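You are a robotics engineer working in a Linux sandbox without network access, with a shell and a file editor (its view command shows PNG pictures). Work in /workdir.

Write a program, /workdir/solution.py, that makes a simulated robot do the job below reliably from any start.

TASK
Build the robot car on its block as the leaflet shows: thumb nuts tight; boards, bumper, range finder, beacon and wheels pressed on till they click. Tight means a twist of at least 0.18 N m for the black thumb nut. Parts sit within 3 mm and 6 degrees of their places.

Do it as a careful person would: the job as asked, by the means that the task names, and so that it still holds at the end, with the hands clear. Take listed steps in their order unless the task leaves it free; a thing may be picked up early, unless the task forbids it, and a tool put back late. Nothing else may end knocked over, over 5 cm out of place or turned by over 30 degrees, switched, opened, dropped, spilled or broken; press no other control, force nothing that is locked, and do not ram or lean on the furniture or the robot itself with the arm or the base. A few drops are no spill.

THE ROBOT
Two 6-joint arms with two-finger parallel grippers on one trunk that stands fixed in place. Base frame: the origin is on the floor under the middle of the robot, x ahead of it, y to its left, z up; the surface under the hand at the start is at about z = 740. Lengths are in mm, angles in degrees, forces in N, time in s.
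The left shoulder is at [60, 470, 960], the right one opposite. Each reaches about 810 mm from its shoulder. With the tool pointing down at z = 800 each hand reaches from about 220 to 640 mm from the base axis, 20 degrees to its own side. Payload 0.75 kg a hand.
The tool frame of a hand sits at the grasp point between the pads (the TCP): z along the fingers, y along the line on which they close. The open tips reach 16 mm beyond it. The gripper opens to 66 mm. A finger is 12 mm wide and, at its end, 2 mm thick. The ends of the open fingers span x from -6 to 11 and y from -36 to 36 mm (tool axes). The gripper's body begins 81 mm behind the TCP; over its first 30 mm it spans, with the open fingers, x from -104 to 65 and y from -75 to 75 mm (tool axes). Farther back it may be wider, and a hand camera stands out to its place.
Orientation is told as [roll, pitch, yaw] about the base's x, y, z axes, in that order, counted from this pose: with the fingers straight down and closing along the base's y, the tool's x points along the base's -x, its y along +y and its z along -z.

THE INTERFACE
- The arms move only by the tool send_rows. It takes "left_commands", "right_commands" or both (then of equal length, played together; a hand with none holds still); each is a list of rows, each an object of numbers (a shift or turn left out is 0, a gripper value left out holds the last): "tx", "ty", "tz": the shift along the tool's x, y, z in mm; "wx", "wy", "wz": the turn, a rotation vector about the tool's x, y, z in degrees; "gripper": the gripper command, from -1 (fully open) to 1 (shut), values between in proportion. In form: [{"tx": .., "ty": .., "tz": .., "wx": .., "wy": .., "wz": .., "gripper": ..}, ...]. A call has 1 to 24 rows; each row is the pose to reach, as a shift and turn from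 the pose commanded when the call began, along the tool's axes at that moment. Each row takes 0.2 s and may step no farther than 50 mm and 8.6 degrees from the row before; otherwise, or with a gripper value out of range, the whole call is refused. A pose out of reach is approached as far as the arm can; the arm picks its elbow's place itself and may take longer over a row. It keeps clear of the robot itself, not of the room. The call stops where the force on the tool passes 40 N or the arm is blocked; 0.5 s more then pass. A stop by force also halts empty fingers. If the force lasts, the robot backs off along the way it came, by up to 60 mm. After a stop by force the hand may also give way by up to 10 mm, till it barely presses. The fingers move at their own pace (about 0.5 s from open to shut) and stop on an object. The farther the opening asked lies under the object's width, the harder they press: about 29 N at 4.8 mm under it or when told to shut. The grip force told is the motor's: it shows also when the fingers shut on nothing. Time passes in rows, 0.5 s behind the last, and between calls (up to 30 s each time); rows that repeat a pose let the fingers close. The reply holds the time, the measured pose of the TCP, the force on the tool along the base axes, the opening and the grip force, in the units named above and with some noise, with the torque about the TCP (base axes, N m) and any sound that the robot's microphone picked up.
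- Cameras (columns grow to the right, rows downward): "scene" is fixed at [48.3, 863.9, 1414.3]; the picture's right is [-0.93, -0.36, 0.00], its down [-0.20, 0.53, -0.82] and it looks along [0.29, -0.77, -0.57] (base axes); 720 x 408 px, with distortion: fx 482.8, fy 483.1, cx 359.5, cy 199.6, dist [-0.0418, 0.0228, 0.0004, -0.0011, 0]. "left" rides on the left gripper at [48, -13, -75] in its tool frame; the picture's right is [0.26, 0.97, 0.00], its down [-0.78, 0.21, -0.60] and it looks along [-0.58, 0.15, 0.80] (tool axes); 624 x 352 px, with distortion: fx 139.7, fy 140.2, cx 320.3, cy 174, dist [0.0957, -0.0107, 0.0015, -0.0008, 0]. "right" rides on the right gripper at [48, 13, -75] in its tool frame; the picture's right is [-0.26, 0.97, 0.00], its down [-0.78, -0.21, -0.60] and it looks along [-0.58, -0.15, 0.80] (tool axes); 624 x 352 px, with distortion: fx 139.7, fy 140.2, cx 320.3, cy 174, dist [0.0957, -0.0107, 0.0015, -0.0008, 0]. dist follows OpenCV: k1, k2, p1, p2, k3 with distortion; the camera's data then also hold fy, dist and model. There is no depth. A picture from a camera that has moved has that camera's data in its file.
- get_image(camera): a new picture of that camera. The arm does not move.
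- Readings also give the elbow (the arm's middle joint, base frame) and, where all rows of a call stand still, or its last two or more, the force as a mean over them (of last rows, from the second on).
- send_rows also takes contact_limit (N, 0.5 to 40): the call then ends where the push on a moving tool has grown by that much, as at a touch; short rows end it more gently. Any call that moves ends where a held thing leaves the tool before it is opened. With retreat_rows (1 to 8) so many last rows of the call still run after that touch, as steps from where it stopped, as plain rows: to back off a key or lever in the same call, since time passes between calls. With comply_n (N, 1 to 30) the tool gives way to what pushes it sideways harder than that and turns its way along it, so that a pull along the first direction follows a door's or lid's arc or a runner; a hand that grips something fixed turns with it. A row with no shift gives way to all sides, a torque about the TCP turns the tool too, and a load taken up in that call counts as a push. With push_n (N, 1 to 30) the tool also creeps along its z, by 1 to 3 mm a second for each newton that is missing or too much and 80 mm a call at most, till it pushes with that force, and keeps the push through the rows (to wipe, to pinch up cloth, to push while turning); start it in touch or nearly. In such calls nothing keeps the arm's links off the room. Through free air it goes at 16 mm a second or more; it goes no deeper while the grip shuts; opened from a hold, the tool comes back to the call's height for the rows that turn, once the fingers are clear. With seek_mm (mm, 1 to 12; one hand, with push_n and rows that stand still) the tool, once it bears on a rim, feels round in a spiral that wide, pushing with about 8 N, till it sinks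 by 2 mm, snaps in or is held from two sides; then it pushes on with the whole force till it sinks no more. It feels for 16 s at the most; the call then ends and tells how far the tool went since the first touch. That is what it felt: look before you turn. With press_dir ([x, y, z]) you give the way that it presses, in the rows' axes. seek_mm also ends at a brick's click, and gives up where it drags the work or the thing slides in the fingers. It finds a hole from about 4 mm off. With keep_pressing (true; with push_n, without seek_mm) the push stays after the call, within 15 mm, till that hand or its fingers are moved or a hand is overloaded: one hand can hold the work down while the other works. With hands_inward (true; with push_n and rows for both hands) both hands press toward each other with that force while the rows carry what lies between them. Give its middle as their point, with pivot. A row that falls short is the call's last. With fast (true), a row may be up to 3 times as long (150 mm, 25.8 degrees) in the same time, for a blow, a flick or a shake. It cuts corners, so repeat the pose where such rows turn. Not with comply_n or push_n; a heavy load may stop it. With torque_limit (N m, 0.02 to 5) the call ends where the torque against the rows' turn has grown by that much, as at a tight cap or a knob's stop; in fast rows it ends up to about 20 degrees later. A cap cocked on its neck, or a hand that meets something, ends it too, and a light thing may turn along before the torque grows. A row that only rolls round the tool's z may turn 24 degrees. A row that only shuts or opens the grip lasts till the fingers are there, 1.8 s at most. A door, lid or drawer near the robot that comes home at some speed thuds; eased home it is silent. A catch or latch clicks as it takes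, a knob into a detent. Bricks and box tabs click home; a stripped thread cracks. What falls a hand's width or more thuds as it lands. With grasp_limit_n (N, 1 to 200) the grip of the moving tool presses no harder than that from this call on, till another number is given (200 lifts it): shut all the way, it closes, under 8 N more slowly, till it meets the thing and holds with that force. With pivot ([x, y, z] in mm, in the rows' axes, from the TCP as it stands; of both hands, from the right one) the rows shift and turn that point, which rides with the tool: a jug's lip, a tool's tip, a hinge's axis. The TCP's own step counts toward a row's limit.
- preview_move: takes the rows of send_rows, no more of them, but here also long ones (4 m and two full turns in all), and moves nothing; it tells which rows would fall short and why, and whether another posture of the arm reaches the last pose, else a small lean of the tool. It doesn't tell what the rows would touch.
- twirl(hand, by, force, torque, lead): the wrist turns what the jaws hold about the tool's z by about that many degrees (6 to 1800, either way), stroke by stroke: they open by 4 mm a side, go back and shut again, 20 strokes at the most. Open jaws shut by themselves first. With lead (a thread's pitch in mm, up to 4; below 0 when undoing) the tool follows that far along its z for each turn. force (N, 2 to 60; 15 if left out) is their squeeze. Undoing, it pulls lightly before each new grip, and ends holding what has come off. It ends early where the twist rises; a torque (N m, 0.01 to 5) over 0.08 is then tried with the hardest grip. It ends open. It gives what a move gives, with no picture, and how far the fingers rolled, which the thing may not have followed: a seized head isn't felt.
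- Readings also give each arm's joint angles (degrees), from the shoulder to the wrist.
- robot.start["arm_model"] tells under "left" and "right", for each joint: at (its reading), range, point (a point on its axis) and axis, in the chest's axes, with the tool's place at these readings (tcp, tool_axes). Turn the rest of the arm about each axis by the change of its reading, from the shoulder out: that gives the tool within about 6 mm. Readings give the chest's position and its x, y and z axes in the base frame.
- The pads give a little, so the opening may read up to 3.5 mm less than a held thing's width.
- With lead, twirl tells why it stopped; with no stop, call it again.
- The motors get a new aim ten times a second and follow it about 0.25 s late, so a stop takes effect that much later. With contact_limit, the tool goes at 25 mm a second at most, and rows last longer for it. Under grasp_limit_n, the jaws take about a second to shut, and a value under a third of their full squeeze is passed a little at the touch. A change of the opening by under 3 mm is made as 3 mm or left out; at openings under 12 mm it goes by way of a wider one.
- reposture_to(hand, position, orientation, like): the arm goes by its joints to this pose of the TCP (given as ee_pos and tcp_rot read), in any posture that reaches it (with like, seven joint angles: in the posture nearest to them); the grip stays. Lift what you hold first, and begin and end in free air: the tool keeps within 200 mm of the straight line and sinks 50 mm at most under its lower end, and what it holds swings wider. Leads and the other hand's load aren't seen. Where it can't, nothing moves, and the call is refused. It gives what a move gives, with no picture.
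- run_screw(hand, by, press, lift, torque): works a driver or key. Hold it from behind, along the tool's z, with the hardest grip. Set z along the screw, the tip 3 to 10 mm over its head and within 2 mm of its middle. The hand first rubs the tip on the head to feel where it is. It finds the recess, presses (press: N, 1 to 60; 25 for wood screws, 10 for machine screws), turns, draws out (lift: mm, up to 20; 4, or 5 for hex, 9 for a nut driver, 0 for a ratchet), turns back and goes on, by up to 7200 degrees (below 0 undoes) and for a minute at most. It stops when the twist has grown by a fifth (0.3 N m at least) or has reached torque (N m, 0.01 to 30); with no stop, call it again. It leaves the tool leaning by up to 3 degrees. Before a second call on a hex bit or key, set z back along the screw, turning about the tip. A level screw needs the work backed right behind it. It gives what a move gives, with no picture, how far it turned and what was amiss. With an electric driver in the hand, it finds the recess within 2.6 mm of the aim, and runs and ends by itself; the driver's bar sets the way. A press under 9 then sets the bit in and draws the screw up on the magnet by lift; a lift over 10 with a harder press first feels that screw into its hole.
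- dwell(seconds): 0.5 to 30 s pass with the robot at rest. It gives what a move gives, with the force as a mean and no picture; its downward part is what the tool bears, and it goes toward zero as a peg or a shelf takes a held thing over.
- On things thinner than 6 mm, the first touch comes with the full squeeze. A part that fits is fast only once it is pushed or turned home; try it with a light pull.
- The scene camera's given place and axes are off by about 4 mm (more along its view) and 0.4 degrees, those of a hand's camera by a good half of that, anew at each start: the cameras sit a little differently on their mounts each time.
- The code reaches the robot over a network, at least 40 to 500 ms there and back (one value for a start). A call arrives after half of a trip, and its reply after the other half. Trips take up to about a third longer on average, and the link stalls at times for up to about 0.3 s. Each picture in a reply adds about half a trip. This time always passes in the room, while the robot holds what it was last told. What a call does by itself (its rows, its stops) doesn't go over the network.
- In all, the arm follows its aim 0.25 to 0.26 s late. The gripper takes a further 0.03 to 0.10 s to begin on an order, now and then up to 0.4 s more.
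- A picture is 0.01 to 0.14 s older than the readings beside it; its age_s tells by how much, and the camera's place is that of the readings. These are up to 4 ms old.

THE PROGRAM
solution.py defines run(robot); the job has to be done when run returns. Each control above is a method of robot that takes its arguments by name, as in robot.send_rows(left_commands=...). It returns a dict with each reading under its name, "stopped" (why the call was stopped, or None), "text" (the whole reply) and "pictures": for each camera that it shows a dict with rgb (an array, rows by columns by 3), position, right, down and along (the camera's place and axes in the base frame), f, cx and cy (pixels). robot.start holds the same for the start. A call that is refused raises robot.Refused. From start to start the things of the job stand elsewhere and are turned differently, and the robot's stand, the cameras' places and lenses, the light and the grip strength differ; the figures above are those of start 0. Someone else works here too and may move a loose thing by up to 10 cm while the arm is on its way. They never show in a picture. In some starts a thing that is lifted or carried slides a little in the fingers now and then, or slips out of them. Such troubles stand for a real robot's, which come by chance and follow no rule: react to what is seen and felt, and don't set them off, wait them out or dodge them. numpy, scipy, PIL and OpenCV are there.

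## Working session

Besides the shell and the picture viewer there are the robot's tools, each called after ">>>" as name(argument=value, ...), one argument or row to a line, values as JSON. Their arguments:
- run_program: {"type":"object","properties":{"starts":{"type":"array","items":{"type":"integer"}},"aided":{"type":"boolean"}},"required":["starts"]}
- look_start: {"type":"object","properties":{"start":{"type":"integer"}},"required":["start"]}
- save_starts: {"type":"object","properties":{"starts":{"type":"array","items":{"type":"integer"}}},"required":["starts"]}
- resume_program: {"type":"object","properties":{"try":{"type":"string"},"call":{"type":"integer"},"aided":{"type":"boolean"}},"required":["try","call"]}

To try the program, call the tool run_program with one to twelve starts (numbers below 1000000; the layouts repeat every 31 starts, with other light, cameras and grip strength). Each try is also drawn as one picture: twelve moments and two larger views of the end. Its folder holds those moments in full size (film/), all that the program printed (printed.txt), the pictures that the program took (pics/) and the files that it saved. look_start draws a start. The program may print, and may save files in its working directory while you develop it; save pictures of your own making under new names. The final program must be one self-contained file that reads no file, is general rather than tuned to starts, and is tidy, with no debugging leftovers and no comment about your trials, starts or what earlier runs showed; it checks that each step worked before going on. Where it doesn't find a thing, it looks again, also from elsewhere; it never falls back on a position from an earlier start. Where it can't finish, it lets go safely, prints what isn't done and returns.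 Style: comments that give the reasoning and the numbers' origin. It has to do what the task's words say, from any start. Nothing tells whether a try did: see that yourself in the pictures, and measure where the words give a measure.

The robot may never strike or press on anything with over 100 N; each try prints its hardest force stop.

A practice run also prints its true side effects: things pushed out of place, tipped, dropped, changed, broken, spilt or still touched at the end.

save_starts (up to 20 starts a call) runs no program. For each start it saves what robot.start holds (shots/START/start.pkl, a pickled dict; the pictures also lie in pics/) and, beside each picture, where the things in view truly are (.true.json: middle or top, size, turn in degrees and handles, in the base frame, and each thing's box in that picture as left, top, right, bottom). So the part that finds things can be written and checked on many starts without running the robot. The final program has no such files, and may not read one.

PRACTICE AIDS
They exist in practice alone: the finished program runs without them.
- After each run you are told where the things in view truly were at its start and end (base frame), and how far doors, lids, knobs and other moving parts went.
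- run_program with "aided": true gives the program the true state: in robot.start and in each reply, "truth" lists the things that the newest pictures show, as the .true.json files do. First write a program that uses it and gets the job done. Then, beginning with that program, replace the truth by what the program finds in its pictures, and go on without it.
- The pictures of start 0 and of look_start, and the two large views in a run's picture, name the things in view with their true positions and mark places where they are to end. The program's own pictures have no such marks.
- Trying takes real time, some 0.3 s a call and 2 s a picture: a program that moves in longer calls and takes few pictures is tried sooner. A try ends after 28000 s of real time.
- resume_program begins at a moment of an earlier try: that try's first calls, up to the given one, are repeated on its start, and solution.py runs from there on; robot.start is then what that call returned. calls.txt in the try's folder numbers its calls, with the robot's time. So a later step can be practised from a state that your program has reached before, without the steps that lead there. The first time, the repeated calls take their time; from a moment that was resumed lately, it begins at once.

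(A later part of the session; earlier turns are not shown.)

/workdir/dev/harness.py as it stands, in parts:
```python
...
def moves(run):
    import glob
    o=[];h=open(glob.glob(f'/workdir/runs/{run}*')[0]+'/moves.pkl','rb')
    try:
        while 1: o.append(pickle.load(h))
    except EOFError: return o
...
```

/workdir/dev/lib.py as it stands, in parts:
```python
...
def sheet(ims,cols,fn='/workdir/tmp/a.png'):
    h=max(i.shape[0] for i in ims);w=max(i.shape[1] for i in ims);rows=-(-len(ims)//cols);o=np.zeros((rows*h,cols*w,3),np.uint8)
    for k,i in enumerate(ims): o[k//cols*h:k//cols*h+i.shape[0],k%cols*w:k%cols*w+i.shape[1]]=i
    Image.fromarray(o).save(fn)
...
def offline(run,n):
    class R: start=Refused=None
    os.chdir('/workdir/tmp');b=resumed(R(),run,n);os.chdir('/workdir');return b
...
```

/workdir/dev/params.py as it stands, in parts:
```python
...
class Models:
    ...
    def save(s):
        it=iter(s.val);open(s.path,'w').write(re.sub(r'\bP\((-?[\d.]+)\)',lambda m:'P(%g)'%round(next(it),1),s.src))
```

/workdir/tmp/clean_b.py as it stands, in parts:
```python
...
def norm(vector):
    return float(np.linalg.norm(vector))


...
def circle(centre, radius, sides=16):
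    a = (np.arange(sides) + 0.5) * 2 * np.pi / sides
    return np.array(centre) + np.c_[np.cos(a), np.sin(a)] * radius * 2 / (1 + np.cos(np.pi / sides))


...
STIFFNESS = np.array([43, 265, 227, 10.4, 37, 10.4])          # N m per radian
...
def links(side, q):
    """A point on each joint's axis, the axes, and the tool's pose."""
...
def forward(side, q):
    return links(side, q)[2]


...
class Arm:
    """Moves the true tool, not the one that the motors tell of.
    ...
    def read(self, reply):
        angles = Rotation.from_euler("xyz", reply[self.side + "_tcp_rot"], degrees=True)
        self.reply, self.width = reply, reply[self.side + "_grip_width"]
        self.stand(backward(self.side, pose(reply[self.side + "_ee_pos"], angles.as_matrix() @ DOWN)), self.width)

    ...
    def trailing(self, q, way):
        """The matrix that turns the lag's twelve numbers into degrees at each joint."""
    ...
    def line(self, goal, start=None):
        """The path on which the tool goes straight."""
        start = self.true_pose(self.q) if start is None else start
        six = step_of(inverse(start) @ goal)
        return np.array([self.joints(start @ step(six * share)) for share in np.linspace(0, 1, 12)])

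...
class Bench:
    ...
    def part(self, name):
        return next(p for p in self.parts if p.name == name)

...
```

```bash
cd /workdir && cat > tmp/q3.py <<'E'
import glob,re,pickle
for f in sorted(glob.glob('/workdir/runs/0[4-6]*/log.txt')):
    n=0;ev=[];calls={}
    for l in open(f):
        if l.startswith('####'): n=int(l.split()[1]);calls[n]=dict(h=l.strip()[5:])
        elif l.startswith('heard'): ev.append((n,l[7:].strip()))
        elif n and ':' in l: k,v=l.split(':',1);calls[n][k.strip()]=v.strip()
    cps=[(int(l.split()[2]),' '.join(l.split()[3:])) for l in open(f.replace('log','notes')) if l.startswith('== checkpoint')]
    for i,(n,s) in enumerate(ev):
        if 'pop' in s:
            nxt=next((c for c in cps if c[0]>=n),None)
            print(f.split('/')[-2],nxt,[e for e in ev if abs(e[0]-n)<25])
            for m in range(n-2,n+2):
                c=calls.get(m,{});side='left' if 'left' in c.get('h','') else 'right'
                print('    ',c.get('h','')[:45],c.get(side+'_ee_pos'),c.get(side+'_tcp_rot'),c.get(side+'_contact_force'),c.get(side+'_grip_width'))
E
python tmp/q3.py; grep -n "push\|Part(" src/f_kit.py | cut -c1-170
```

```text
045_start5 (664, 'controller board') [(660, 'snap'), (661, 'pop')]
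     659 send_rows {'right_commands': 6} [541.7, 21.0, 850.3] [0.8, -50.1, 87.7] [5.3, 2.8, 5.6] 58.8
     660 send_rows {'right_commands': 8} [540.8, 21.2, 849.6] [-1.1, -47.4, 88.9] [8.1, 10.0, 13.8] 59.0
     661 send_rows {'right_commands': 6} [540.6, 22.1, 852.7] [-1.8, -47.3, 89.3] [16.1, 9.4, -5.8] 58.8
     662 send_rows {'right_commands': 1} [540.4, 22.6, 853.3] [-1.9, -47.4, 89.4] [8.5, 6.2, -5.6] 66.0
047_start7 (658, 'controller board') [(654, 'snap'), (655, 'pop'), (674, 'snap')]
     653 send_rows {'right_commands': 7} [535.5, -62.8, 845.8] [-5.6, -17.4, 95.1] [3.6, 2.6, 6.7] 59.0
     654 send_rows {'right_commands': 6} [535.2, -62.6, 844.6] [-6.6, -16.2, 95.2] [11.4, 9.6, 11.4] 59.0
     655 send_rows {'right_commands': 4} [534.9, -62.3, 847.4] [-6.9, -16.5, 95.3] [18.5, 12.0, -4.4] 59.0
     656 send_rows {'right_commands': 1} [534.9, -62.1, 848.0] [-6.9, -16.6, 95.2] [5.9, 3.8, -5.8] 66.0
047_start8 (557, 'controller board') [(553, 'snap'), (554, 'pop'), (573, 'snap')]
     552 send_rows {'right_commands': 6} [539.1, 23.5, 843.8] [0.7, -49.5, 88.6] [3.1, 1.6, 6.9] 58.9
     553 send_rows {'right_commands': 8} [538.2, 22.0, 843.1] [-0.4, -46.9, 88.9] [14.6, 13.7, 16.4] 58.9
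     554 send_rows {'right_commands': 6} [538.5, 23.2, 848.4] [-0.7, -47.0, 89.1] [0.7, 0.9, -6.1] 58.9
     555 send_rows {'right_commands': 1} [538.5, 24.0, 849.3] [-0.6, -47.2, 89.0] [4.8, 4.1, -3.9] 65.9
048_start5 (599, 'controller board') [(594, 'snap'), (595, 'pop')]
     593 send_rows {'right_commands': 7} [542.2, 20.5, 849.8] [1.3, -50.3, 87.2] [9.9, 4.9, 6.6] 58.8
     594 send_rows {'right_commands': 8} [541.4, 20.3, 849.1] [0.0, -47.5, 87.9] [4.8, 7.9, 14.6] 58.8
     595 send_rows {'right_commands': 6} [541.0, 20.9, 852.1] [-0.7, -47.3, 88.7] [15.2, 10.9, -6.2] 58.8
     596 send_rows {'right_commands': 2} [540.9, 20.2, 851.1] [-0.5, -47.2, 88.5] [17.7, 12.9, -3.0] 58.8
056_start35 (669, 'controller board') [(664, 'snap'), (665, 'pop'), (688, 'snap')]
     663 send_rows {'right_commands': 6} [536.8, -72.9, 843.3] [-1.6, -21.2, 90.0] [2.4, 4.2, 14.8] 58.8
     664 send_rows {'right_commands': 4} [536.5, -73.0, 843.4] [-1.9, -20.4, 90.0] [-1.8, 1.9, 18.6] 58.8
     665 send_rows {'right_commands': 3} [537.1, -72.4, 844.4] [-1.9, -20.6, 90.0] [-14.3, -9.2, 0.1] 58.8
     666 send_rows {'right_commands': 2} [536.9, -72.2, 846.2] [-1.8, -20.6, 90.1] [-17.1, -12.0, -0.8] 58.8
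061_start16 (665, 'controller board') [(660, 'snap'), (661, 'pop')]
     659 send_rows {'right_commands': 6} [539.4, 22.6, 847.9] [4.3, -49.5, 83.1] [-16.2, -11.1, 5.4] 58.9
     660 send_rows {'right_commands': 8} [538.6, 22.1, 847.2] [2.1, -47.4, 84.3] [-1.7, 4.5, 13.4] 58.9
     661 send_rows {'right_commands': 3} [538.6, 22.5, 848.2] [2.2, -47.9, 84.1] [21.0, 15.8, -2.2] 58.9
     662 send_rows {'right_commands': 2} [538.5, 22.6, 848.4] [2.2, -48.0, 84.2] [15.9, 11.7, -1.9] 58.9
061_start17 (629, 'controller board') [(624, 'snap'), (625, 'pop'), (645, 'snap')]
     623 send_rows {'right_commands': 6} [534.3, 26.2, 844.0] [-3.6, -47.7, 94.7] [5.9, 3.2, 4.8] 59.0
     624 send_rows {'right_commands': 8} [534.1, 25.5, 842.8] [-4.9, -45.1, 95.4] [6.0, 8.2, 14.7] 59.0
     625 send_rows {'right_commands': 3} [533.9, 25.9, 844.4] [-4.9, -45.1, 95.4] [-3.1, -2.7, -0.2] 59.0
     626 send_rows {'right_commands': 2} [533.8, 25.8, 844.5] [-4.9, -45.1, 95.5] [-10.7, -6.9, -1.4] 59.0
061_start18 (855, 'controller board') [(850, 'snap'), (851, 'pop')]
     849 send_rows {'right_commands': 7} [535.5, -27.3, 835.2] [0.8, 27.0, -90.2] [14.0, 8.0, 8.7] 58.8
     850 send_rows {'right_commands': 7} [534.9, -28.2, 835.5] [2.3, 24.7, -89.6] [19.6, 14.4, 15.5] 58.8
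     851 send_rows {'right_commands': 2} [536.8, -26.4, 843.7] [2.6, 25.0, -89.2] [-2.8, -2.9, 1.7] 58.8
     852 send_rows {'right_commands': 2} [538.4, -24.9, 850.7] [3.0, 25.3, -88.9] [-20.5, -15.4, 0.1] 58.8
062_start22 (975, 'controller board') [(970, 'snap'), (971, 'pop'), (991, 'snap')]
     969 send_rows {'right_commands': 8} [540.4, -21.7, 844.5] [1.3, 42.6, -89.0] [-1.2, -0.7, 3.9] 58.9
     970 send_rows {'right_commands': 7} [539.3, -22.7, 843.1] [2.5, 40.2, -88.1] [5.0, 6.3, 14.1] 58.9
     971 send_rows {'right_commands': 2} [539.4, -22.0, 844.6] [2.6, 40.3, -88.1] [18.8, 12.0, -1.4] 58.9
     972 send_rows {'right_commands': 2} [539.4, -22.2, 844.6] [2.4, 40.2, -88.5] [-5.7, -3.1, -3.0] 58.9
068_start47 (649, 'controller board') [(644, 'snap'), (645, 'pop')]
     643 send_rows {'right_commands': 8} [540.3, 22.0, 848.0] [4.2, -49.3, 83.6] [7.5, 6.4, 6.1] 58.9
     644 send_rows {'right_commands': 8} [539.8, 22.2, 846.6] [2.7, -47.0, 84.2] [-2.4, 1.9, 15.4] 58.9
     645 send_rows {'right_commands': 3} [539.6, 22.4, 848.3] [2.6, -47.1, 84.3] [-1.6, -0.8, -1.2] 58.9
     646 send_rows {'right_commands': 2} [539.7, 22.4, 848.6] [2.6, -47.1, 84.3] [-7.0, -4.7, -1.5] 58.9
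068_start48 (686, 'controller board') [(681, 'snap'), (682, 'pop'), (700, 'snap')]
     680 send_rows {'right_commands': 7} [535.4, 26.3, 843.7] [-4.0, -48.4, 95.0] [13.6, 8.0, 4.4] 58.8
     681 send_rows {'right_commands': 8} [534.1, 26.0, 842.9] [-5.0, -45.7, 95.3] [-1.7, 2.2, 14.1] 58.8
     682 send_rows {'right_commands': 3} [535.0, 27.1, 848.1] [-5.4, -45.7, 95.7] [-17.1, -11.8, -0.7] 58.8
     683 send_rows {'right_commands': 2} [535.1, 27.2, 849.4] [-5.5, -45.7, 95.8] [-13.2, -9.3, -1.4] 58.8
068_start49 (732, 'controller board') [(727, 'snap'), (728, 'pop')]
     726 send_rows {'right_commands': 6} [533.5, -17.9, 834.8] [1.5, 32.8, -90.0] [7.7, 4.2, 5.5] 58.9
     727 send_rows {'right_commands': 7} [533.1, -18.7, 834.5] [2.9, 30.6, -89.3] [2.2, 4.6, 13.1] 58.9
     728 send_rows {'right_commands': 2} [533.0, -18.4, 834.6] [2.9, 30.6, -89.4] [5.9, 4.0, -1.1] 58.9
     729 send_rows {'right_commands': 2} [533.5, -18.4, 835.8] [3.0, 30.6, -89.4] [5.9, 4.2, -1.2] 58.9
069_start65 (647, 'controller board') [(642, 'snap'), (643, 'pop'), (666, 'snap')]
     641 send_rows {'right_commands': 7} [541.4, -75.6, 844.3] [-3.5, 41.7, -92.6] [2.1, 1.2, 4.9] 59.0
     642 send_rows {'right_commands': 7} [540.6, -76.1, 843.1] [-1.9, 39.4, -91.4] [5.6, 6.5, 14.9] 59.0
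     643 send_rows {'right_commands': 2} [540.9, -75.9, 843.8] [-2.0, 39.6, -91.7] [16.3, 8.6, 0.2] 59.0
     644 send_rows {'right_commands': 2} [541.1, -75.8, 843.8] [-2.0, 39.7, -92.0] [18.9, 9.6, -0.7] 59.0
49:class Part(Node):
51:    It looks the same every period degrees about its axis (0: it is round). push is the most that it
56:    def __init__(self, name, solids, seat, entry, grips, period=360, axis=Z, push=0, thread=0, lying=np.eye(3),
61:        self.push, self.thread, self.lying, self.alike, self.reversible = push, thread, lying, alike, reversible
164:        Part("left motor", motor_model(1), (57.65, 42, 0), 8, motor, alike=overturn(21.6)),
165:        Part("right motor", motor_model(-1), (57.65, -42, 0), 8, motor, alike=overturn(21.6)),
166:        Part("cell pack", cells_model(), (5, 0, 0), 9, pinches(X, 29.6, grid([0], (0, 10, -10, 20, -20), [17]))
168:        Part("motor clamp", clamp_model(), (75, 0, 17), 40, clamp, 180),
169:        Part("bumper", bumper_model(), (-102, 0, 0), 5, bumper, push=33),
170:        Part("driver board", driver_model(), (-41, 0, 0), 6, pinches(X, 43, grid([0], [0], (4, 5.5)))
171:             + pinches(Y, 43, grid([0], [0], (4, 5.5))), push=25),
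172:        Part("long spacer", spacer_model(40), (-75, 0, 0), 57, pinches(Y, 15.6, [(0, 0, 28), (0, 0, 20)], slants=[0])
174:        Part("short spacer", spacer_model(13), (75, 0, 27), 30, pinches(Y, 15.6, [(0, 0, 7.5)], slants=[0])
176:        Part("deck", deck_model(), (0, 0, 40), 17, deck),
177:        Part("front nut", nut_model(), (-75, 0, DECK_TOP), 12.5, nut, 0, thread=6),
178:        Part("rear nut", nut_model(), (75, 0, DECK_TOP), 12.5, nut, 0, thread=6),
179:        Part("controller board", controller_model(), (27.2, 0, DECK_TOP), 5,
181:             push=21),
182:        Part("breadboard", breadboard_model(), (-35.85, 0, DECK_TOP), 5,
184:             push=25, alike=flat(0, 0, 0, 180)),
185:        Part("battery", battery_model(), (101.15, 0, DECK_TOP), 18, pinches(Y, 26, [(0, 0, 32), (0, 0, 25), (0, 0, 39)])
187:        Part("beacon", beacon_model(), (-74.8, -30, DECK_TOP), 5, pinches(Y, 16.2, [(0, 0, 20)]), 0,
188:             push=17, lying=ON_BACK),
189:        Part("range finder", finder_model(), (-104.05, 0, DECK_TOP), 5, pinches(Y, 44.8, [(2, 0, 18.2)]),
190:             push=21, lying=ON_BACK),
191:        Part("left wheel", wheel_model(), (78.7, 70, 11), 7, wheel, 0, Y, push=17),
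192:        Part("right wheel", wheel_model(), (78.7, -70, 11), 7, wheel, 0, Y, push=17)]
```

```bash
cd /workdir; cat > tmp/q4.py <<'E'
import glob,re
for f in sorted(glob.glob('/workdir/runs/06[1-9]*/notes.txt')):
    L=open(f).read().split('\n');o=[];on=False
    for l in L:
        if l.startswith('leg'): 
            on='left wheel' in l and 'True' in l
            if on: o.append('|'+l.split('left wheel')[1].split('[')[0].split()[0][0]+l.split('lean')[1].split(']')[0].replace(' ','')+']')
        elif on and l.startswith('peck'): o.append('p'+re.sub(r'\s+',' ',l[l.rindex('['):]))
        elif on and l.startswith('press'): o.append(''.join(l.split()[1:3])+('' if 'None' in l else '!'+l.split('): ')[-1][:12]))
        elif on and l.startswith(('TROUBLE','SLID')): o.append(l[:4])
    r=[l for l in L if l.startswith('review')]
    rv=re.findall(r"float64\(([\d.]+)\)",r[0]) if r else ''
    print(f.split('/')[-2][:3]+f.split('/')[-2][9:].rjust(3),' '.join(o)[:210],'  R',' '.join(x[1:] for x in rv))
E
python tmp/q4.py; grep review runs/069_start65/notes.txt | sed 's/np.float64//g'; sed -n 140,163p src/f_kit.py; grep -n "^AGREES" src/*.py
```

```text
061 16 |l[6,30] p[0.17 0.39 4.8 ] 91   R .54 .6 .47 .6 .59 .64 .62 .57 .6 .82 .9
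061 17 |l[0,24] p[1.11 1.3 0.87] 91!the arm was    R .41 .59 .52 .58 .61 .66 .54 .58 .58 .81 .78
061 18 |l[6,30] p[0.94 0.87 4.4 ] 91   R .48 .62 .56 .63 .52 .65 .7 .5 .55 .86 .71
061 19    R 
061 37    R 
062 19 |l[42,42] p[1.07 0.58 0.98] 91   R .41 .58 .51 .73 .68 .68 .8 .52 .55 .83 .82
062 20 |l[18,42] p[3.92 0.01 4.86] 91   R .53 .64 .49 .77 .69 .76 .6 .58 .59 .86 .75
062 21 |l[30,42] p[1.78 0.62 4.29] 91   R .47 .61 .51 .72 .66 .71 .58 .52 .55 .86 .65
062 22 |l[6,30] p[1.23 1.18 4.48] 91   R .56 .6 .57 .67 .66 .63 .66 .44 .54 .87 .76
062 37    R 
063 37    R 
063 46 |l[0,24] p[2.13 1. 6.94] p[ 0.76 -0.03 1.39] 91   R .52 .64 .49 .7 .66 .69 .63 .5 .61 .88 .85
063 53    R 
063 68 |l[24,36] p[ 2.87 -0.75 5.63] 90!the arm was  TROU |l[36,36] p[2.93 1.42 5.92] 90!the arm was  SLID p[1.27 0.08 4.58] 91   R .54 .59 .56 .72 .63 .62 .67 .55 .62 .81 .71
064 37 |l[24,36] p[2.91 1.99 6.64] p[1.85 3. 6.24] p[4.21 2.24 6.4 ] p[2.36 0.98 6.5 ] 90!the held thi TROU |l[0,36] p[1.05 0.69 4.47] 91!the arm was    R .53 .61 .52 .69 .69 .72 .74 .53 .68 .85 .86
064 38 |l[18,42] TROU |l[6,42] p[0.7 0. 0.75] 91   R .64 .6 .52 .65 .67 .71 .66 .51 .62 .82 .8
064 53    R 
064 99 |l[24,36] p[2.8 0.22 4.76] 90!the arm was  p[2.03 0.79 4.66] p[2.31 1.35 4.92] p[ 0.51 -1.14 0.69] 91!the arm was    R .55 .6 .55 .8 .68 .75 .74 .46 .65 .83 .88
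065 37    R 
065 38 |l[18,42] p[2.68 0.8 4.77] 90 130!the arm was  SLID TROU |l[42,42] TROU |l[38,49] p[ 5.23 -1.99 4.6 ] 91   R .58 .6 .55 .7 .66 .69 .69 .53 .62 .84 .78
065 39 |l[12,24] p[0.84 1.17 3.92] 91   R .36 .62 .58 .69 .67 .68 .74 .53 .61 .85 .77
065 53    R 
066 37    R 
066 40 |l[12,24] p[2.06 0.47 4.97] 91!the arm was    R .57 .67 .56 .8 .65 .72 .87 .57 .63 .89 .83
066 41 |l[18,42] p[0.67 0.35 0.94] 91   R .53 .62 .61 .8 .69 .78 .68 .63 .58 .85 .8
066 42 |l[42,42] p[2.64 0.86 4.97] 91   R .4 .51 .46 .81 .68 .71 .59 .46 .55 .84 .7
066 53    R 
067 43 |l[30,42] p[1.06 0.19 1.47] 91   R .29 .63 .58 .73 .71 .71 .71 .75 .61 .89 .8
067 44 |l[18,42] p[2.04 0.31 3.96] 91   R .59 .62 .5 .67 .7 .75 .71 .59 .66 .88 .65
067 45 |l[12,24] p[1.58 0.68 4.92] 91   R .51 .67 .58 .8 .72 .71 .47 .6 .66 .71 .91
067 53 |l[6,30] p[0.5 0.02 0.79] 91   R .48 .64 .55 .7 .67 .74 .62 .58 .6 .86 .86
067 68    R 
068 47 |l[0,24] p[1.03 1.12 5.15] 91   R .52 .52 .43 .7 .62 .68 .69 .53 .56 .8 .84
068 48 |l[6,30] p[1.59 1.43 4.84] 91   R .45 .58 .58 .72 .65 .69 .6 .55 .6 .84 .82
068 49 |l[12,36] p[1.12 0.89 4.76] 90 130!the arm was  SLID TROU |l[36,36] TROU |l[32,32] p[0.93 0.55 1.21] 91   R .53 .6 .53 .79 .67 .64 .68 .46 .61 .84 .76
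068 50 |l[42,42] p[0.3 0.57 1.03] 91   R .18 .61 .52 .62 .7 .71 .74 .59 .59 .91 .79
068 51 |l[18,42] p[1.04 0.41 0.76] 91   R .51 .6 .52 .76 .68 .7 .72 .58 .55 .78 .77
068 52 |l[30,42] p[1.81 0.94 5.21] 91   R .45 .66 .55 .69 .63 .69 .78 .56 .62 .87 .77
069 62 |l[12,24] p[1.81 0.79 6.39] p[1.27 0.14 5.07] 91   R .49 .68 .56 .7 .69 .66 .61 .44 .62 .83 .82
069 63 |l[18,42] p[2.2 0.47 4.91] 90 130!the arm was  TROU |l[6,42] p[0.62 0.72 1. ] 91   R .53 .58 .57 .76 .71 .73 .63 .55 .59 .87 .73
069 64 |l[30,30] p[1.79 0.63 5.95] 90 130!the held thi TROU |l[0,24] p[1.62 0.44 3.5 ] 91   R .43 .66 .53 .7 .67 .69 .71 .65 .61 .89 .88
069 65 |l[30,42] p[5.16 0.49 5.81] 90 130 170!the arm was  TROU |l[30,42] p[4.01 1.71 5.51] 90!the held thi TROU |l[42,42] p[ 5.66 -2.49 7.27] p[ 4.15 -0.05 6.31] p[2.86 0.71 5.1 ] 91   R .4 .62 .53 .72 .25 .72 .66 .52 .56 .6 .73
069 66 |l[18,42] p[0.81 0.57 1.09] 91   R .57 .59 .52 .66 .64 .67 .54 .41 .55 .85 .69
069 67 |l[18,30] p[3.25 1.22 6.19] p[ 0.21 -0.18 3.78] 91   R .54 .68 .53 .7 .67 .65 .83 .51 .62 .82 .82
review {'bumper': (0.4), 'deck': (0.62), 'front nut': (0.53), 'rear nut': (0.72), 'controller board': (0.25), 'breadboard': (0.72), 'battery': (0.66), 'beacon': (0.52), 'range finder': (0.56), 'left wheel': (0.6), 'right wheel': (0.73)}


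def kit():
    """In the leaflet's order. Seats, entries and grips follow from the models' sizes."""
    motor = (pinches(Y, 18.2, [(4, 0, 14), (9, 0, 16), (-9, 0, 14), (-20, 0, 13.5), (-27, 0, 14.5), (28, 0, 17)])
             + pinches(Z, 21.6, [(6, 0, 11)], cost=1, slants=[0]) + fetches(Y, 18.2, (28, 0, 4.6), (-27, 0, 7.5)))
    clamp = (pinches(X, 22.4, grid([0], (0, 12, -12, 24, -24), (5.5, 7)))
             + fetches(X, 22.4, *grid([0], (42, -42), [7.5]))
             + [grip for s in SIDES for grip in pinches(Y, 23.8, grid([0], [s * 28], (14.5, 16.5)), cost=2)])
    bumper = (pinches(X, 17.5, grid([-2], (0, 12, -12), [13])) + fetches(X, 17.5, *grid([-2], (28, -28, 42, -42), [13]))
              + fetches(Z, 19.8, *grid([0], (0, 14, -14), [10])) + fetches(Z, 13.2, *grid([0], (32, -32), [13.2])))
    nut = pinches(Y, 25.4, [(0, 0, 10)], slants=[0]) + pinches(Y, 25.4, [(0, 0, 7.5)], cost=1, slants=[0], fetch=True)
    # A wheel that lies flat is as wide as the jaws. They take a chord that leaves 2 mm a side; from a
    # shorter one it would be squeezed out.
    wheel = pinches(Y, 25.4, [(0, 0, 27), (0, 0, 29.5)], kept=0.9) + fetches(X, 61.5, *grid([0], (0, 4, -4), [15]))
    # The deck is wider than the jaws. They take the range finder's guides, which lie nearly in line
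    # with its weight, and as low down as the lean allows: the guides are only 5 mm high.
    # The camera has to be on the outer side, or the deck would hide the car from it.
    deck = [grip for grip in pinches(X, 22.1, grid([-102.55], (13.2, -13.2), (7.1, 7.7, 8.3, 8.9)), spare=8,
                                     slants=[0])
            if grip.T[1, 0] * apply(grip.T, PINCH)[1] > 0]
    for grip in deck:
        grip.cost = apply(grip.T, PINCH)[2] - 7.1 + 20 * abs(grip.T[1, 2])      # leaning, it holds badly
    return [
src/g_bench.py:16:AGREES = 0.2            # edges of the right model agree by 0.3 to 0.8, those of a wrong one by about 0.1
```

```bash
cd /workdir && cat > tmp/q5.py <<'E'
exec(open('/workdir/dev/lib.py').read())
for run,a,b in (('061_start18',845,855),('068_start48',676,686),('068_start49',724,731)):
    print(run)
    for m in moves(run):
        if a<m['n']<b: print(m['n'],'q',m['q'].round(2),'aim-q',(m['aims'][-1]-m['q']).round(2),'dq',(m['q']-m['q0']).round(2),'lag2',m['lag'][2:6].round(2),m['F'])
E
python tmp/q5.py; cat > tmp/q6.py <<'E'
exec(open('/workdir/dev/lib.py').read())
import collections
R=collections.defaultdict(list)
for d in sorted(glob.glob('/workdir/runs/06[6-9]*')):
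    M=moves(d.split('/')[-1])
    for m,p in zip(M[1:],M):
        if len(m['aims'])==2 and np.allclose(m['aims'][0],m['aims'][1]) and m['held']:
            R[m['held']].append(forward(m['side'],m['q'])[2,3]-forward(m['side'],m['q0'])[2,3])
for k,v in R.items(): print(k,len(v),np.percentile(v,[0,10,50,90,97,100]).round(1))
E
python tmp/q6.py
```

```text
061_start18
847 q [ 36.76  60.3   35.62  21.68  68.36 122.07] aim-q [ 0.25 -2.78  0.7   0.34 -0.74 -0.14] dq [ 0.03 -0.24  1.43  0.14 -1.05 -0.96] lag2 [-1.61  0.95 -0.11  0.42] [22.8, 17.4, -2.6]
849 q [ 36.7   61.26  36.18  22.73  66.62 120.91] aim-q [ 0.31 -1.    1.22 -0.25 -0.64  0.2 ] dq [-0.08  0.81  0.82  1.18 -2.01 -1.4 ] lag2 [-1.53  0.91 -0.11  0.41] [14.0, 8.0, 8.7]
850 q [ 37.47  61.    36.    19.62  66.91 122.39] aim-q [-0.46  0.85  1.34 -2.26  0.66 -1.27] dq [ 0.78 -0.26 -0.19 -3.1   0.29  1.47] lag2 [-1.53  0.91 -0.11  0.41] [19.6, 14.4, 15.5]
851 q [ 37.45  61.38  33.76  19.59  68.38 122.61] aim-q [ 0.03 -2.07  2.13  0.11 -1.55 -0.23] dq [-0.02  0.38 -2.24 -0.04  1.48  0.22] lag2 [-1.53  0.91 -0.11  0.41] [-2.8, -2.9, 1.7]
852 q [ 37.45  61.56  32.18  19.53  69.31 122.81] aim-q [ 0.01 -1.87  1.47  0.13 -1.   -0.22] dq [ 0.    0.17 -1.58 -0.06  0.93  0.21] lag2 [-1.53  0.91 -0.11  0.41] [-20.5, -15.4, 0.1]
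853 q [ 37.45  61.4   32.59  19.54  68.83 122.55] aim-q [ 0.01 -1.71  1.05  0.12 -0.51  0.05] dq [-0.   -0.15  0.42  0.01 -0.49 -0.27] lag2 [-1.53  0.91 -0.11  0.41] [7.9, 6.7, 2.2]
854 q [ 35.58  54.52  38.53  19.82  70.74 121.31] aim-q [-0.01 -2.81  0.62  0.25 -0.42 -0.2 ] dq [-1.87 -6.88  5.93  0.28  1.91 -1.24] lag2 [-1.53  0.91 -0.11  0.41] [20.2, 15.0, -2.2]
068_start48
678 q [ 36.13  62.74  38.11  45.58  56.35 -75.96] aim-q [ 0.08 -0.95  0.55  0.75 -0.69 -0.3 ] dq [ 0.22  0.55  0.28  0.8  -0.74 -0.83] lag2 [-1.54  0.89 -0.36  0.41] [0.1, -0.9, 2.1]
680 q [ 36.15  63.36  39.21  47.63  54.61 -77.79] aim-q [ 0.05 -0.67  0.1  -0.17 -0.19 -0.04] dq [ 0.02  0.79  0.7   2.03 -1.49 -1.66] lag2 [-1.53  0.89 -0.36  0.4 ] [13.6, 8.0, 4.4]
681 q [ 36.88  62.8   39.18  43.71  54.38 -75.09] aim-q [-0.68  1.17  0.97 -2.9   0.85 -2.74] dq [ 0.73 -0.56 -0.03 -3.92 -0.23  2.7 ] lag2 [-1.53  0.89 -0.36  0.4 ] [-1.7, 2.2, 14.1]
682 q [ 36.93  62.8   38.2   43.2   54.95 -74.48] aim-q [-0.11 -1.7   0.63  0.84 -0.7  -0.65] dq [ 0.05 -0.01 -0.98 -0.5   0.57  0.6 ] lag2 [-1.53  0.89 -0.36  0.4 ] [-17.1, -11.8, -0.7]
683 q [ 36.94  62.72  38.11  43.12  55.04 -74.4 ] aim-q [-0.06 -1.63 -0.27  0.42 -0.22 -0.13] dq [ 0.01 -0.08 -0.09 -0.08  0.09  0.08] lag2 [-1.53  0.89 -0.36  0.4 ] [-13.2, -9.3, -1.4]
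684 q [ 36.93  62.82  38.17  43.11  54.69 -74.36] aim-q [-0.05 -1.74 -0.33  0.43  0.12 -0.17] dq [-0.01  0.11  0.07 -0.01 -0.35  0.04] lag2 [-1.53  0.89 -0.36  0.4 ] [18.2, 12.8, -2.2]
685 q [ 34.43  53.53  50.45  45.16  54.21 -78.93] aim-q [-0.26 -2.11 -0.89  0.34  0.51  0.1 ] dq [-2.5  -9.3  12.28  2.05 -0.48 -4.56] lag2 [-1.53  0.89 -0.36  0.4 ] [23.4, 15.7, -3.8]
068_start49
726 q [ 36.3   58.8   43.09  29.24  59.5  115.82] aim-q [ 0.11 -0.49  0.16  0.25 -0.19  0.03] dq [ 0.05  0.48  0.68  0.57 -1.94 -1.34] lag2 [-1.42  0.9  -0.43  0.31] [7.7, 4.2, 5.5]
727 q [ 36.99  58.6   42.79  26.11  59.68 117.51] aim-q [-0.58  0.9   1.04 -2.43  0.82 -1.66] dq [ 0.69 -0.2  -0.3  -3.14  0.18  1.7 ] lag2 [-1.42  0.9  -0.43  0.31] [2.2, 4.6, 13.1]
728 q [ 37.03  58.59  42.81  26.06  59.63 117.66] aim-q [-0.07 -1.54 -0.45  0.08  0.12 -0.19] dq [ 0.04 -0.02  0.02 -0.05 -0.06  0.15] lag2 [-1.42  0.9  -0.43  0.31] [5.9, 4.0, -1.1]
729 q [ 37.02  58.55  42.65  25.96  59.71 117.78] aim-q [-0.02 -1.52 -0.28  0.14 -0.03 -0.16] dq [-0.01 -0.04 -0.15 -0.1   0.09  0.12] lag2 [-1.42  0.9  -0.43  0.31] [5.9, 4.2, -1.2]
730 q [ 37.02  58.54  42.5   26.01  59.98 117.72] aim-q [-0.01 -1.51 -0.13  0.09 -0.3  -0.1 ] dq [-0.   -0.   -0.15  0.05  0.27 -0.05] lag2 [-1.42  0.9  -0.43  0.31] [-12.0, -7.8, -2.0]
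left motor 36 [-4.1 -0.2  0.1  1.   2.   2.3]
right motor 28 [-1.3 -0.3  0.2  1.5  3.5  4. ]
cell pack 27 [-0.4 -0.1  0.1  0.4  1.7  1.8]
motor clamp 28 [-0.1 -0.   0.2  1.7  2.6  4.2]
bumper 47 [-3.4 -0.1  0.1  0.3  0.6  1.3]
driver board 47 [-0.4 -0.   0.1  0.8  1.3  1.6]
long spacer 21 [-0.1 -0.   0.1  0.4  0.7  1. ]
short spacer 27 [-1.  -0.3  0.1  0.7  1.   1.9]
deck 26 [-0.5 -0.1  0.1  0.5  1.   1.5]
front nut 33 [-0.3 -0.1  0.   0.3  0.7  0.9]
rear nut 27 [-3.4 -0.1  0.   0.2  0.2  0.3]
controller board 50 [-0.1 -0.   0.1  1.2  3.4  5.2]
breadboard 45 [-0.2 -0.1  0.1  0.3  0.6  0.9]
battery 28 [-1.9 -0.1  0.1  0.5  1.1  2.3]
beacon 44 [-0.3 -0.   0.1  0.4  0.5  0.9]
range finder 67 [-6.5 -0.1  0.1  0.4  0.7  1.2]
left wheel 45 [-2.5 -0.6 -0.   0.8  1.3  3.7]
right wheel 39 [-5.7 -0.3  0.   0.3  0.6  1.2]
```

```bash
cd /workdir && sed -i 's/left wheel/right wheel/g; s/06\[1-9\]/06[1-9]/' tmp/q4.py && python tmp/q4.py | sed 's/  R .*//' | awk 'NF>2' | cut -c1-170; sed -n 1,52p src/g_bench.py; sed -n 45,100p src/f_kit.py
```

```text
061 16 |r[25,36] p[2.4 0.15 3.98] 91 
061 17 |r[25,36] p[2.68 0.44 4.4 ] 91 
061 18 |r[12,36] p[ 2.09 -0.25 4.51] 90 131!the arm was  
062 19 |r[18,30] TROU |r[18,30] p[ 1.32 -0.51 4.54] 91 
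062 20 |r[18,18] p[2.07 0.1 4.46] 91 
062 21 |r[18,30] p[ 2.01 -0.96 4.76] 91 
062 22 |r[6,30] p[ 1.05 -0.47 0.79] 91 
063 46 |r[25,36] p[ 1.28 -0.58 3.94] 91 
063 68 |r[38,49] p[ 2.18 -0.05 4.34] 90!the arm was  p[1.49 0.36 0.72] 91 
064 37 |r[38,49] p[ 2.32 -0.49 4.25] 91 
064 38 |r[12,24] p[ 1.56 -0.37 3.68] 91 
064 99 |r[38,49] SLID TROU |r[43,43] p[4.42 0.28 5.12] 91 
065 38 |r[18,30] p[1.94 0.15 5.77] 91 
065 39 |r[13,36] p[ 2.45 -1.19 5.21] 91 
066 40 |r[12,36] p[ 2.16 -0.18 0.49] 91!the arm was  
066 41 |r[18,30] p[ 1.64 -0.47 4.82] 91 
066 42 |r[12,24] p[1.91 0.57 5.3 ] 91 
067 43 |r[12,24] SLID p[ 2.28 -1.15 5.19] 90!the held thi TROU |r[6,30] p[ 1.41 -0.74 5.53] 90 131!the arm was  
067 44 |r[12,24] p[ 1.67 -0.61 3.81] 91 
067 45 |r[25,36] p[ 2.51 -0.42 3.92] 91 
067 53 |r[6,30] p[ 1.4 -0.05 4.18] 91 
068 47 |r[25,36] p[ 2.03 -0.86 0.9 ] 91 
068 48 |r[24,36] p[ 1.7 -0.38 0.32] 91 
068 49 |r[6,30] p[ 1.96 -0.07 3.71] 91 
068 50 |r[18,30] p[1.68 0.05 1.31] 91 
068 51 |r[18,18] p[ 1.61 -0.59 1.75] 91 
068 52 |r[18,30] p[1.33 0.1 4.56] 91 
069 62 |r[12,36] p[ 1.21 -0.42 0.29] 91 
069 63 |r[12,24] p[ 2. -0.37 3.28] 91 
069 64 |r[31,42] p[ 2.34 -1.1 5.57] 91 
069 65 |r[12,24] p[ 2.3 -0.28 5.22] 91!the arm was  
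069 66 |r[30,30] p[1.33 0.19 4.24] 91 
069 67 |r[12,36] p[ 2.69 -0.76 3.07] 91 


# ----------------------------------------------------------------------------------------------
# The bench: calibrating both arms on the chassis and finding the parts.
# ----------------------------------------------------------------------------------------------

# Poses of the right hand as (place, lean, spin); the left hand mirrors them. From the overview the
# middle of the table shows clear of the fingers; the survey's views together cover its own half.
PARKED = ((280, -470, 1000), 0, 0)
AT_EASE = ((300, -230, 1030), 0, 0)
OVERVIEW = ((400, -110, 975), 28, -55)
SURVEY = (((520, -200, 930), 0, -120), ((440, -440, 930), 0, -100), ((300, -220, 930), 0, 0),
          ((280, -120, 930), 0, 60), ((560, -80, 930), 35, 120), ((600, -360, 930), 35, 120),
          ((440, -400, 930), 20, 120))
TABLE_AREA = (200, 800), (-580, 580)       # y from the chassis, which stands in the table's middle
AGREES = 0.2            # edges of the right model agree by 0.3 to 0.8, those of a wrong one by about 0.1
ON_TABLE = (6, 6, 0.3, 0.2, 0.2, 8)        # how a thing found on the table may be off: in x, y and yaw


def station(side, place, lean, spin):
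    mirror = 1 if side == "right" else -1
    return leaning(side, np.multiply(place, (1, mirror, 1)), lean, spin * mirror)


class Bench:
    """What is known of the room. Its frame is the base's as the first arm reads it over the chassis."""

    def __init__(self, robot):
        self.arms = [Arm(robot, side) for side in ("right", "left")]
        self.table = Node("table", np.eye(4), [box((190, 920), (-620, 620), (700, TABLE_TOP), TABLE)])
        self.chassis = Node("chassis", np.eye(4), chassis_model())
        self.block = Node("block", np.eye(4), block_model())
        self.studs = Node("studs", np.eye(4), stud_model(), self.chassis)
        self.leaflet = Node("leaflet", np.eye(4), leaflet_model())
        self.fixed = [self.table]
        self.unseen = [Node("shanks", np.eye(4), [rod((s * 75, 0), 3.1, (0, 44), LIGHT) for s in SIDES], self.chassis)]
        self.parts = kit()
        self.deck, self.stand = self.part("deck"), Node("stand", np.eye(4), stand_model())
        self.breadboard = self.part("breadboard")

    def part(self, name):
        return next(p for p in self.parts if p.name == name)

    def known(self):
        return self.fixed + [p for p in self.parts if p.found]

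    def with_last(self, node):
        """What is known, with this last: where it touches something, the edge then counts as its own."""
        return [other for other in self.known() if other is not node] + [node]

    def car(self):
        return [self.block, self.chassis] + [p for p in self.parts if p.fitted]
def overturn(height):
    return pose(Z * height, turn(X * 180))


class Part(Node):
    """seat is its place on the chassis, and entry how far out of that it meets its guides or stud.
    It looks the same every period degrees about its axis (0: it is round). push is the most that it
    gets to make it click, and thread how far it is screwed down, at 1 mm a turn. lying is how it is
    turned when it lies on the table as it came. After the half turn alike, only details tell it from
    itself; a reversible part is the same either way up."""

    def __init__(self, name, solids, seat, entry, grips, period=360, axis=Z, push=0, thread=0, lying=np.eye(3),
                 alike=None, reversible=False):
        super().__init__(name, np.eye(4), solids)
        self.seat, self.entry, self.period, self.axis = flat(*seat), entry, period, axis
        self.grips = [copy.copy(grip) for grip in grips if self.pinched(grip.T, grip.width)]
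        self.push, self.thread, self.lying, self.alike, self.reversible = push, thread, lying, alike, reversible
        self.out = axis if axis[2] else axis * np.sign(seat[1])      # the way in which it would come off
        self.skin, self.weight = surface(solids, 90), surface(solids, 1500)[0].mean(0)
        self.size, self.reach = np.sqrt(self.skin[3] * len(self.skin[0])), np.abs(self.corners[:, :2]).max()
        self.found = self.fitted = False
        self.grip = None
        # How sure it is that it doesn't lie turned by alike. The kit isn't laid out upside down.
        self.votes = np.inf if alike is not None and alike[2, 2] < 0 else 0.0

    def pinched(self, tool, width):
        """Whether both fingertips bear on it, with the tool at this pose in its frame."""
        pads = apply(tool, np.vstack([PAD + Y * s * (width / 2 - 1) for s in SIDES]))
        return distance(self.solids, pads).reshape(2, -1).min(1).max() < 0.5

    def distrust(self, grip):
        """Make the grips like this one dearer, and by half as much their mirror images, which only see it otherwise."""
        for other, alike in itertools.product(self.grips, (np.positive, np.abs)):
            other.cost += 1.5 * (np.abs(alike(other.T[:3, 1:3]) - alike(grip.T[:3, 1:3])).max() < 0.2)

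    def resting(self, R):
        """Its pose when it lies on the table, turned by R, with its middle over the origin."""
        return pose((*-(R @ self.middle)[:2], TABLE_TOP - (self.corners @ R[2]).min()), R)

    def raised(self):
        """How high it is over the table."""
        return apply(self.world(), self.corners)[:, 2].min() - TABLE_TOP

    def twins(self, T):
        return [T @ pose(R=turn(self.axis * angle)) for angle in range(0, 360, self.period or 12)]

    def twin(self, T, like):
        return min(self.twins(T), key=lambda twin: norm(turn_of(inverse(twin) @ like)))

    def levelled(self, T):
        """The same pose, told so that the grips suit it: they close along the y of a round part."""
        if self.reversible and T[2, 2] < -0.5:
            T = T @ overturn(self.low[2] + self.high[2])
        return T @ flat(0, 0, 0, heading(T[2, :3])) if self.axis[2] and not self.period else T

    def off(self, T):
```

```bash
cd /workdir && cat > tmp/q7.py <<'E'
exec(open('/workdir/dev/lib.py').read())
for run in ('069_start65','068_start48','068_start49'):
  for side in('right','left'):
    D=[];Tq=[]
    for m in moves(run):
        if m['side']!=side or m['stopped']: continue
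        p,ax,T=links(side,m['q']);J=np.r_[np.cross(ax,T[:3,3]-p).T/1000,ax.T]
        Tq.append(-J.T@np.r_[m['F'],m['M']]);D.append(np.radians(m['aims'][-1]-m['q']))
    D=np.array(D);Tq=np.array(Tq)
    print(run,side,len(D),[f'{np.polyfit(D[:,j],Tq[:,j],1)[0]:.0f}({np.corrcoef(D[:,j],Tq[:,j])[0,1]:.2f})' for j in range(6)])
b=offline('069_start65',647);c=b.part('controller board')
for m in moves('069_start65'):
    if 640<m['n']<646:
        p,ax,T=links('right',m['q']);J=np.r_[np.cross(ax,T[:3,3]-p).T/1000,ax.T]
        print(m['n'],'tau',(-J.T@np.r_[m['F'],m['M']]).round(2),'kp*d',(STIFFNESS*np.radians(m['aims'][-1]-m['q'])).round(2),'dq',(m['q']-m['q0']).round(2),'want',(J.T@np.r_[0,0,-9,0,0,0]).round(2))
E
python tmp/q7.py; sed -n 179,184p src/f_kit.py; sed -n 1,44p src/f_kit.py
```

```text
069_start65 right 452 ['102(0.27)', '48(0.38)', '214(0.68)', '25(0.54)', '-124(-0.28)', '4(0.48)']
069_start65 left 236 ['64(0.65)', '111(0.66)', '200(0.69)', '40(0.71)', '67(0.22)', '7(0.53)']
068_start48 right 113 ['48(0.42)', '77(0.51)', '196(0.62)', '47(0.84)', '-3(-0.01)', '9(0.64)']
068_start48 left 513 ['97(0.46)', '64(0.47)', '191(0.58)', '20(0.42)', '-68(-0.18)', '5(0.55)']
068_start49 right 298 ['71(0.37)', '48(0.34)', '254(0.66)', '37(0.65)', '-59(-0.13)', '7(0.68)']
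068_start49 left 471 ['97(0.47)', '77(0.58)', '219(0.71)', '15(0.42)', '-106(-0.26)', '1(0.10)']
641 tau [ 0.02  3.11  2.11 -0.6   0.22  0.07] kp*d [-0.06 -2.27  1.85  0.09 -0.55 -0.04] dq [ 0.16  0.95  0.01  0.62 -1.02 -1.19] want [ 0.    5.5   3.04 -1.01  0.09  0.  ]
642 tau [-0.99  9.36  6.45 -3.12  0.76 -0.6 ] kp*d [-0.58  4.51  3.87 -0.56  0.32 -0.34] dq [ 0.69 -0.44  0.01 -3.14 -0.57  1.65] want [ 0.    5.5   3.06 -0.95  0.15  0.  ]
643 tau [ 2.11  2.03  4.58 -0.71  3.14 -0.02] kp*d [-0.14 -6.67 -0.99 -0.   -0.19 -0.03] dq [-0.03 -0.07  0.09  0.23 -0.12  0.06] want [ 0.    5.5   3.06 -0.96  0.15  0.  ]
644 tau [ 2.63  1.77  4.97 -0.61  3.64  0.01] kp*d [-0.17 -6.52 -1.61  0.01 -0.07 -0.03] dq [ 0.01 -0.1   0.24  0.15 -0.32  0.07] want [ 0.    5.5   3.07 -0.95  0.15 -0.  ]
645 tau [-0.42 -0.04 -0.17  0.09 -0.01  0.03] kp*d [-0.14 -6.61 -1.49 -0.03 -0.1   0.01] dq [-0.03  0.02 -0.03  0.24  0.06 -0.24] want [ 0.    5.51  3.07 -0.96  0.15  0.  ]
        Part("controller board", controller_model(), (27.2, 0, DECK_TOP), 5,
             pinches(X, 60.6, grid([0], (0, 10, -10, 20, -20), (4.5, 6))) + fetches(X, 60.6, (0, 32, 5), (0, -32, 5)),
             push=21),
        Part("breadboard", breadboard_model(), (-35.85, 0, DECK_TOP), 5,
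             pinches(X, 44, grid([0], (0, 6, -6, 12, -12), (5.5, 7))) + fetches(X, 44, *grid([0], (30, -30), (6, 4))),
             push=25, alike=flat(0, 0, 0, 180)),


# ----------------------------------------------------------------------------------------------
# The parts: their places in the car and where they can be gripped.
# ----------------------------------------------------------------------------------------------

CHASSIS_TOP = 783.8     # the table's top and the block's height
DECK_TOP = 44.5         # over the chassis: the long spacer and the deck's thickness
ON_BACK = turn(Y * -90)
PINCH = np.array([2.6, 0.0, 14.0])      # the middle of the fingertips' faces, in the tool's axes
# Points of a fingertip's face that are 2.5 mm or more from its end.
PAD = grid((-1.5, 2.6, 6.8), [0], (13.5, 11, 8))
# The jaws needn't meet a part square to its faces: 12 degrees of slant along the closing line bring the
# wrist 45 mm nearer to the shoulder, or out of a neighbour's way. A hard part turns half way back.
SLANTS = (0, 6, -6, 12, -12)


class Grip:
    """A pose of the tool in a part's frame as it comes and once the jaws are shut, the width held there
    and the opening to come with. Some grips only serve to fetch a part: held far from its middle, it
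    would turn in the jaws when it meets a rim. In a rough one it may turn even as they shut."""

    def __init__(self, T, width, spare, cost, slant=0, kept=1.0, fetch=False, rough=False):
        self.T, self.shut = T, T @ pose(PINCH, turn(X * slant * (kept - 1))) @ pose(-PINCH)
        self.width, self.opening = width, min(width + spare, FULLY_OPEN)
        self.cost, self.slant, self.fetch, self.rough = cost, abs(slant), fetch or rough, rough


def pinches(axis, width, places, spare=14.0, cost=0.0, slants=SLANTS, kept=0.5, fetch=False):
    """All grips that close along an axis on one of these places; the first place is the best."""
    grips = []
    for y, angle, slant in itertools.product((axis, -axis), range(0, 360, 6), slants):
        z = turn(axis * angle) @ (Y if axis[2] else Z)
        R = np.c_[np.cross(y, z), y, z] @ turn(X * slant)
        grips += [Grip(pose(place - R @ PINCH, R), width / np.cos(np.radians(slant)), spare,
                       cost + 0.04 * norm(np.subtract(place, places[0])) + abs(slant) / 4, slant, kept, fetch)
                  for place in places]
    return grips


def fetches(axis, width, *places):
    return pinches(axis, width, places, cost=1.3, slants=SLANTS[:3], fetch=True)
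```

```bash
cd /workdir && cat > tmp/q8.py <<'E'
exec(open('/workdir/dev/lib.py').read())
D=[];Tq=[];W=[]
for d in sorted(glob.glob('/workdir/runs/06[1-9]*')):
    try: M=moves(d.split('/')[-1])
    except Exception: continue
    for p,m in zip(M,M[1:]):
        if m['held'] in('bumper','driver board','controller board','breadboard','range finder','beacon','left wheel','right wheel') and not m['stopped'] and not p['stopped'] and m['n']==p['n']+1 and norm(m['q']-m['q0'])<6 and norm(forward(m['side'],m['q'])[:3,3]-forward(m['side'],m['aims'][-1])[:3,3])>22 and forward(m['side'],m['aims'][-1])[2,3]<forward(m['side'],m['q'])[2,3]+8:
            pp,ax,T=links(m['side'],m['q']);J=np.r_[np.cross(ax,T[:3,3]-pp).T/1000,ax.T]
            Tq.append(-J.T@np.r_[m['F'],m['M']]);D.append(np.radians(m['aims'][-1]-m['q']));W.append(m['held'])
D=np.array(D);Tq=np.array(Tq);print(len(D))
for j in range(6):
    k=np.polyfit(D[:,j],Tq[:,j],1);print(j,k.round(2),np.corrcoef(D[:,j],Tq[:,j])[0,1].round(2),np.degrees(np.percentile(D[:,j],[2,50,98])).round(1))
im=np.full((400,1200,3),255,np.uint8)
for c,j in enumerate((0,3,5)):
    cv2.line(im,(c*400,200),(c*400+400,200),(200,200,200));cv2.line(im,(c*400+200,0),(c*400+200,400),(200,200,200))
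    for x,y,w in zip(np.degrees(D[:,j]),Tq[:,j],W): cv2.circle(im,(int(c*400+200+x*20),int(200-y*(20,40,150)[c])),2,(255,0,0) if 'contr' in w else (0,0,255) if 'wheel' in w else (0,0,0),-1)
    cv2.line(im,(c*400,int(200+np.radians(10)*STIFFNESS[j]*(20,40,150)[c])),(c*400+400,int(200-np.radians(10)*STIFFNESS[j]*(20,40,150)[c])),(0,160,0))
sheet([im],1)
E
python tmp/q8.py
```

```text
290
0 [80.48 -0.01] 0.88 [-1.7  0.4  1.4]
1 [198.75   6.38] 0.78 [0.6 1.4 3.4]
2 [105.01   5.51] 0.41 [0.4 1.2 3. ]
3 [61.1   0.03] 0.99 [-3.2  0.7  2.8]
4 [94.05  0.32] 0.59 [-0.5  0.9  2. ]
5 [15.22 -0.04] 0.94 [-3.1  0.1  2. ]
```

View /workdir/tmp/a.png

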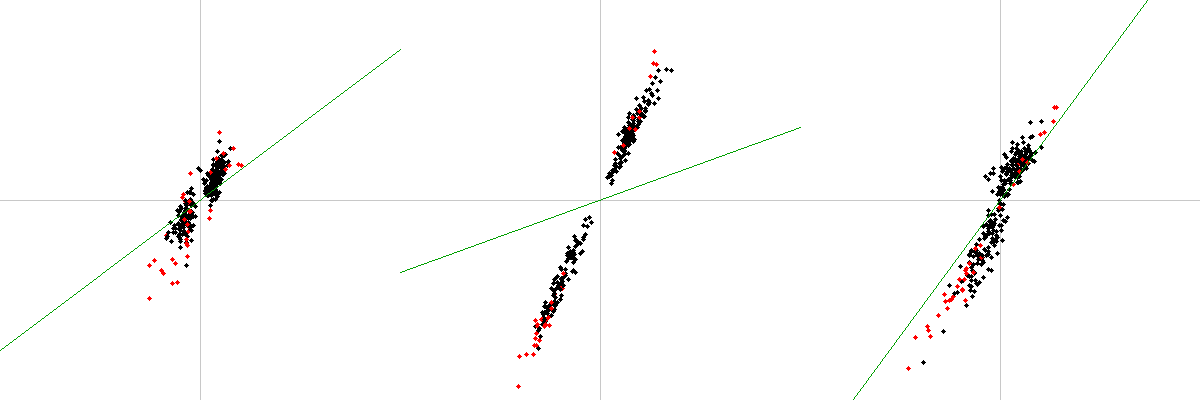

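```bash
cd /workdir && cat > tmp/q9.py <<'E'
exec(open('/workdir/dev/lib.py').read())
rows=[]
for d in sorted(glob.glob('/workdir/runs/0[56]*')):
    try: M=moves(d.split('/')[-1])
    except Exception: continue
    for m in M:
        if m['stopped'] or len(m['aims'])<3 or np.ndim(m['lag'])!=1: continue
        pp,ax,T=links(m['side'],m['q']);J=np.r_[np.cross(ax,T[:3,3]-pp).T/1000,ax.T]
        A=np.array(m['aims']);way=np.sign(A[-1]-A[-4 if len(A)>3 else 0])
        sag=Arm.trailing(type('a',(),{'side':m['side']})(),m['q'],np.zeros(6))@m['lag']
        rows.append(np.r_[-J.T@np.r_[m['F'],m['M']],np.radians(A[-1]-m['q']-sag),way,'wheel' in (m['held'] or ''),'nut' in (m['held'] or '') or not m['held']])
R=np.array(rows);np.save('/workdir/tmp/R.npy',R);print(R.shape)
im=np.full((660,1200,3),255,np.uint8);S=(18,7,10,35,25,150)
for j in range(6):
    ox,oy=j%3*400+200,j//3*330+165
    cv2.line(im,(ox-200,oy),(ox+200,oy),(200,200,200));cv2.line(im,(ox,oy-165),(ox,oy+165),(200,200,200))
    for r in R[np.random.rand(len(R))<np.where(np.abs(R[:,6+j])>0.012,1,0.1)]:
        x,y=np.degrees(r[6+j])*50,r[j]*S[j]
        if abs(x)<199 and abs(y)<164: im[int(oy-y):int(oy-y)+2,int(ox+x):int(ox+x)+2]=(0,0,255) if r[18] else (150,150,150) if r[19] else (0,0,0)
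    k=np.radians(3)*STIFFNESS[j]*S[j];cv2.line(im,(ox-150,int(oy+k)),(ox+150,int(oy-k)),(0,160,0))
    sel=(np.abs(R[:,6+j])>np.radians((0.4,1.3,0.8,0.6,0.5,0.6)[j]))&(np.abs(R[:,6+j])<0.08)&(R[:,19]==0)
    X_=np.c_[R[sel,6+j],np.sign(R[sel,6+j])];print(j,sel.sum(),np.linalg.lstsq(X_,R[sel,j],rcond=None)[0].round(2))
sheet([im],1)
E
python tmp/q9.py
```

```text
(28540, 20)
0 582 [69.28  0.33]
1 1526 [332.06  -5.29]
2 1566 [166.79   0.78]
3 884 [68.85 -0.48]
4 1570 [75.74 -0.44]
5 818 [18.1  -0.16]
```

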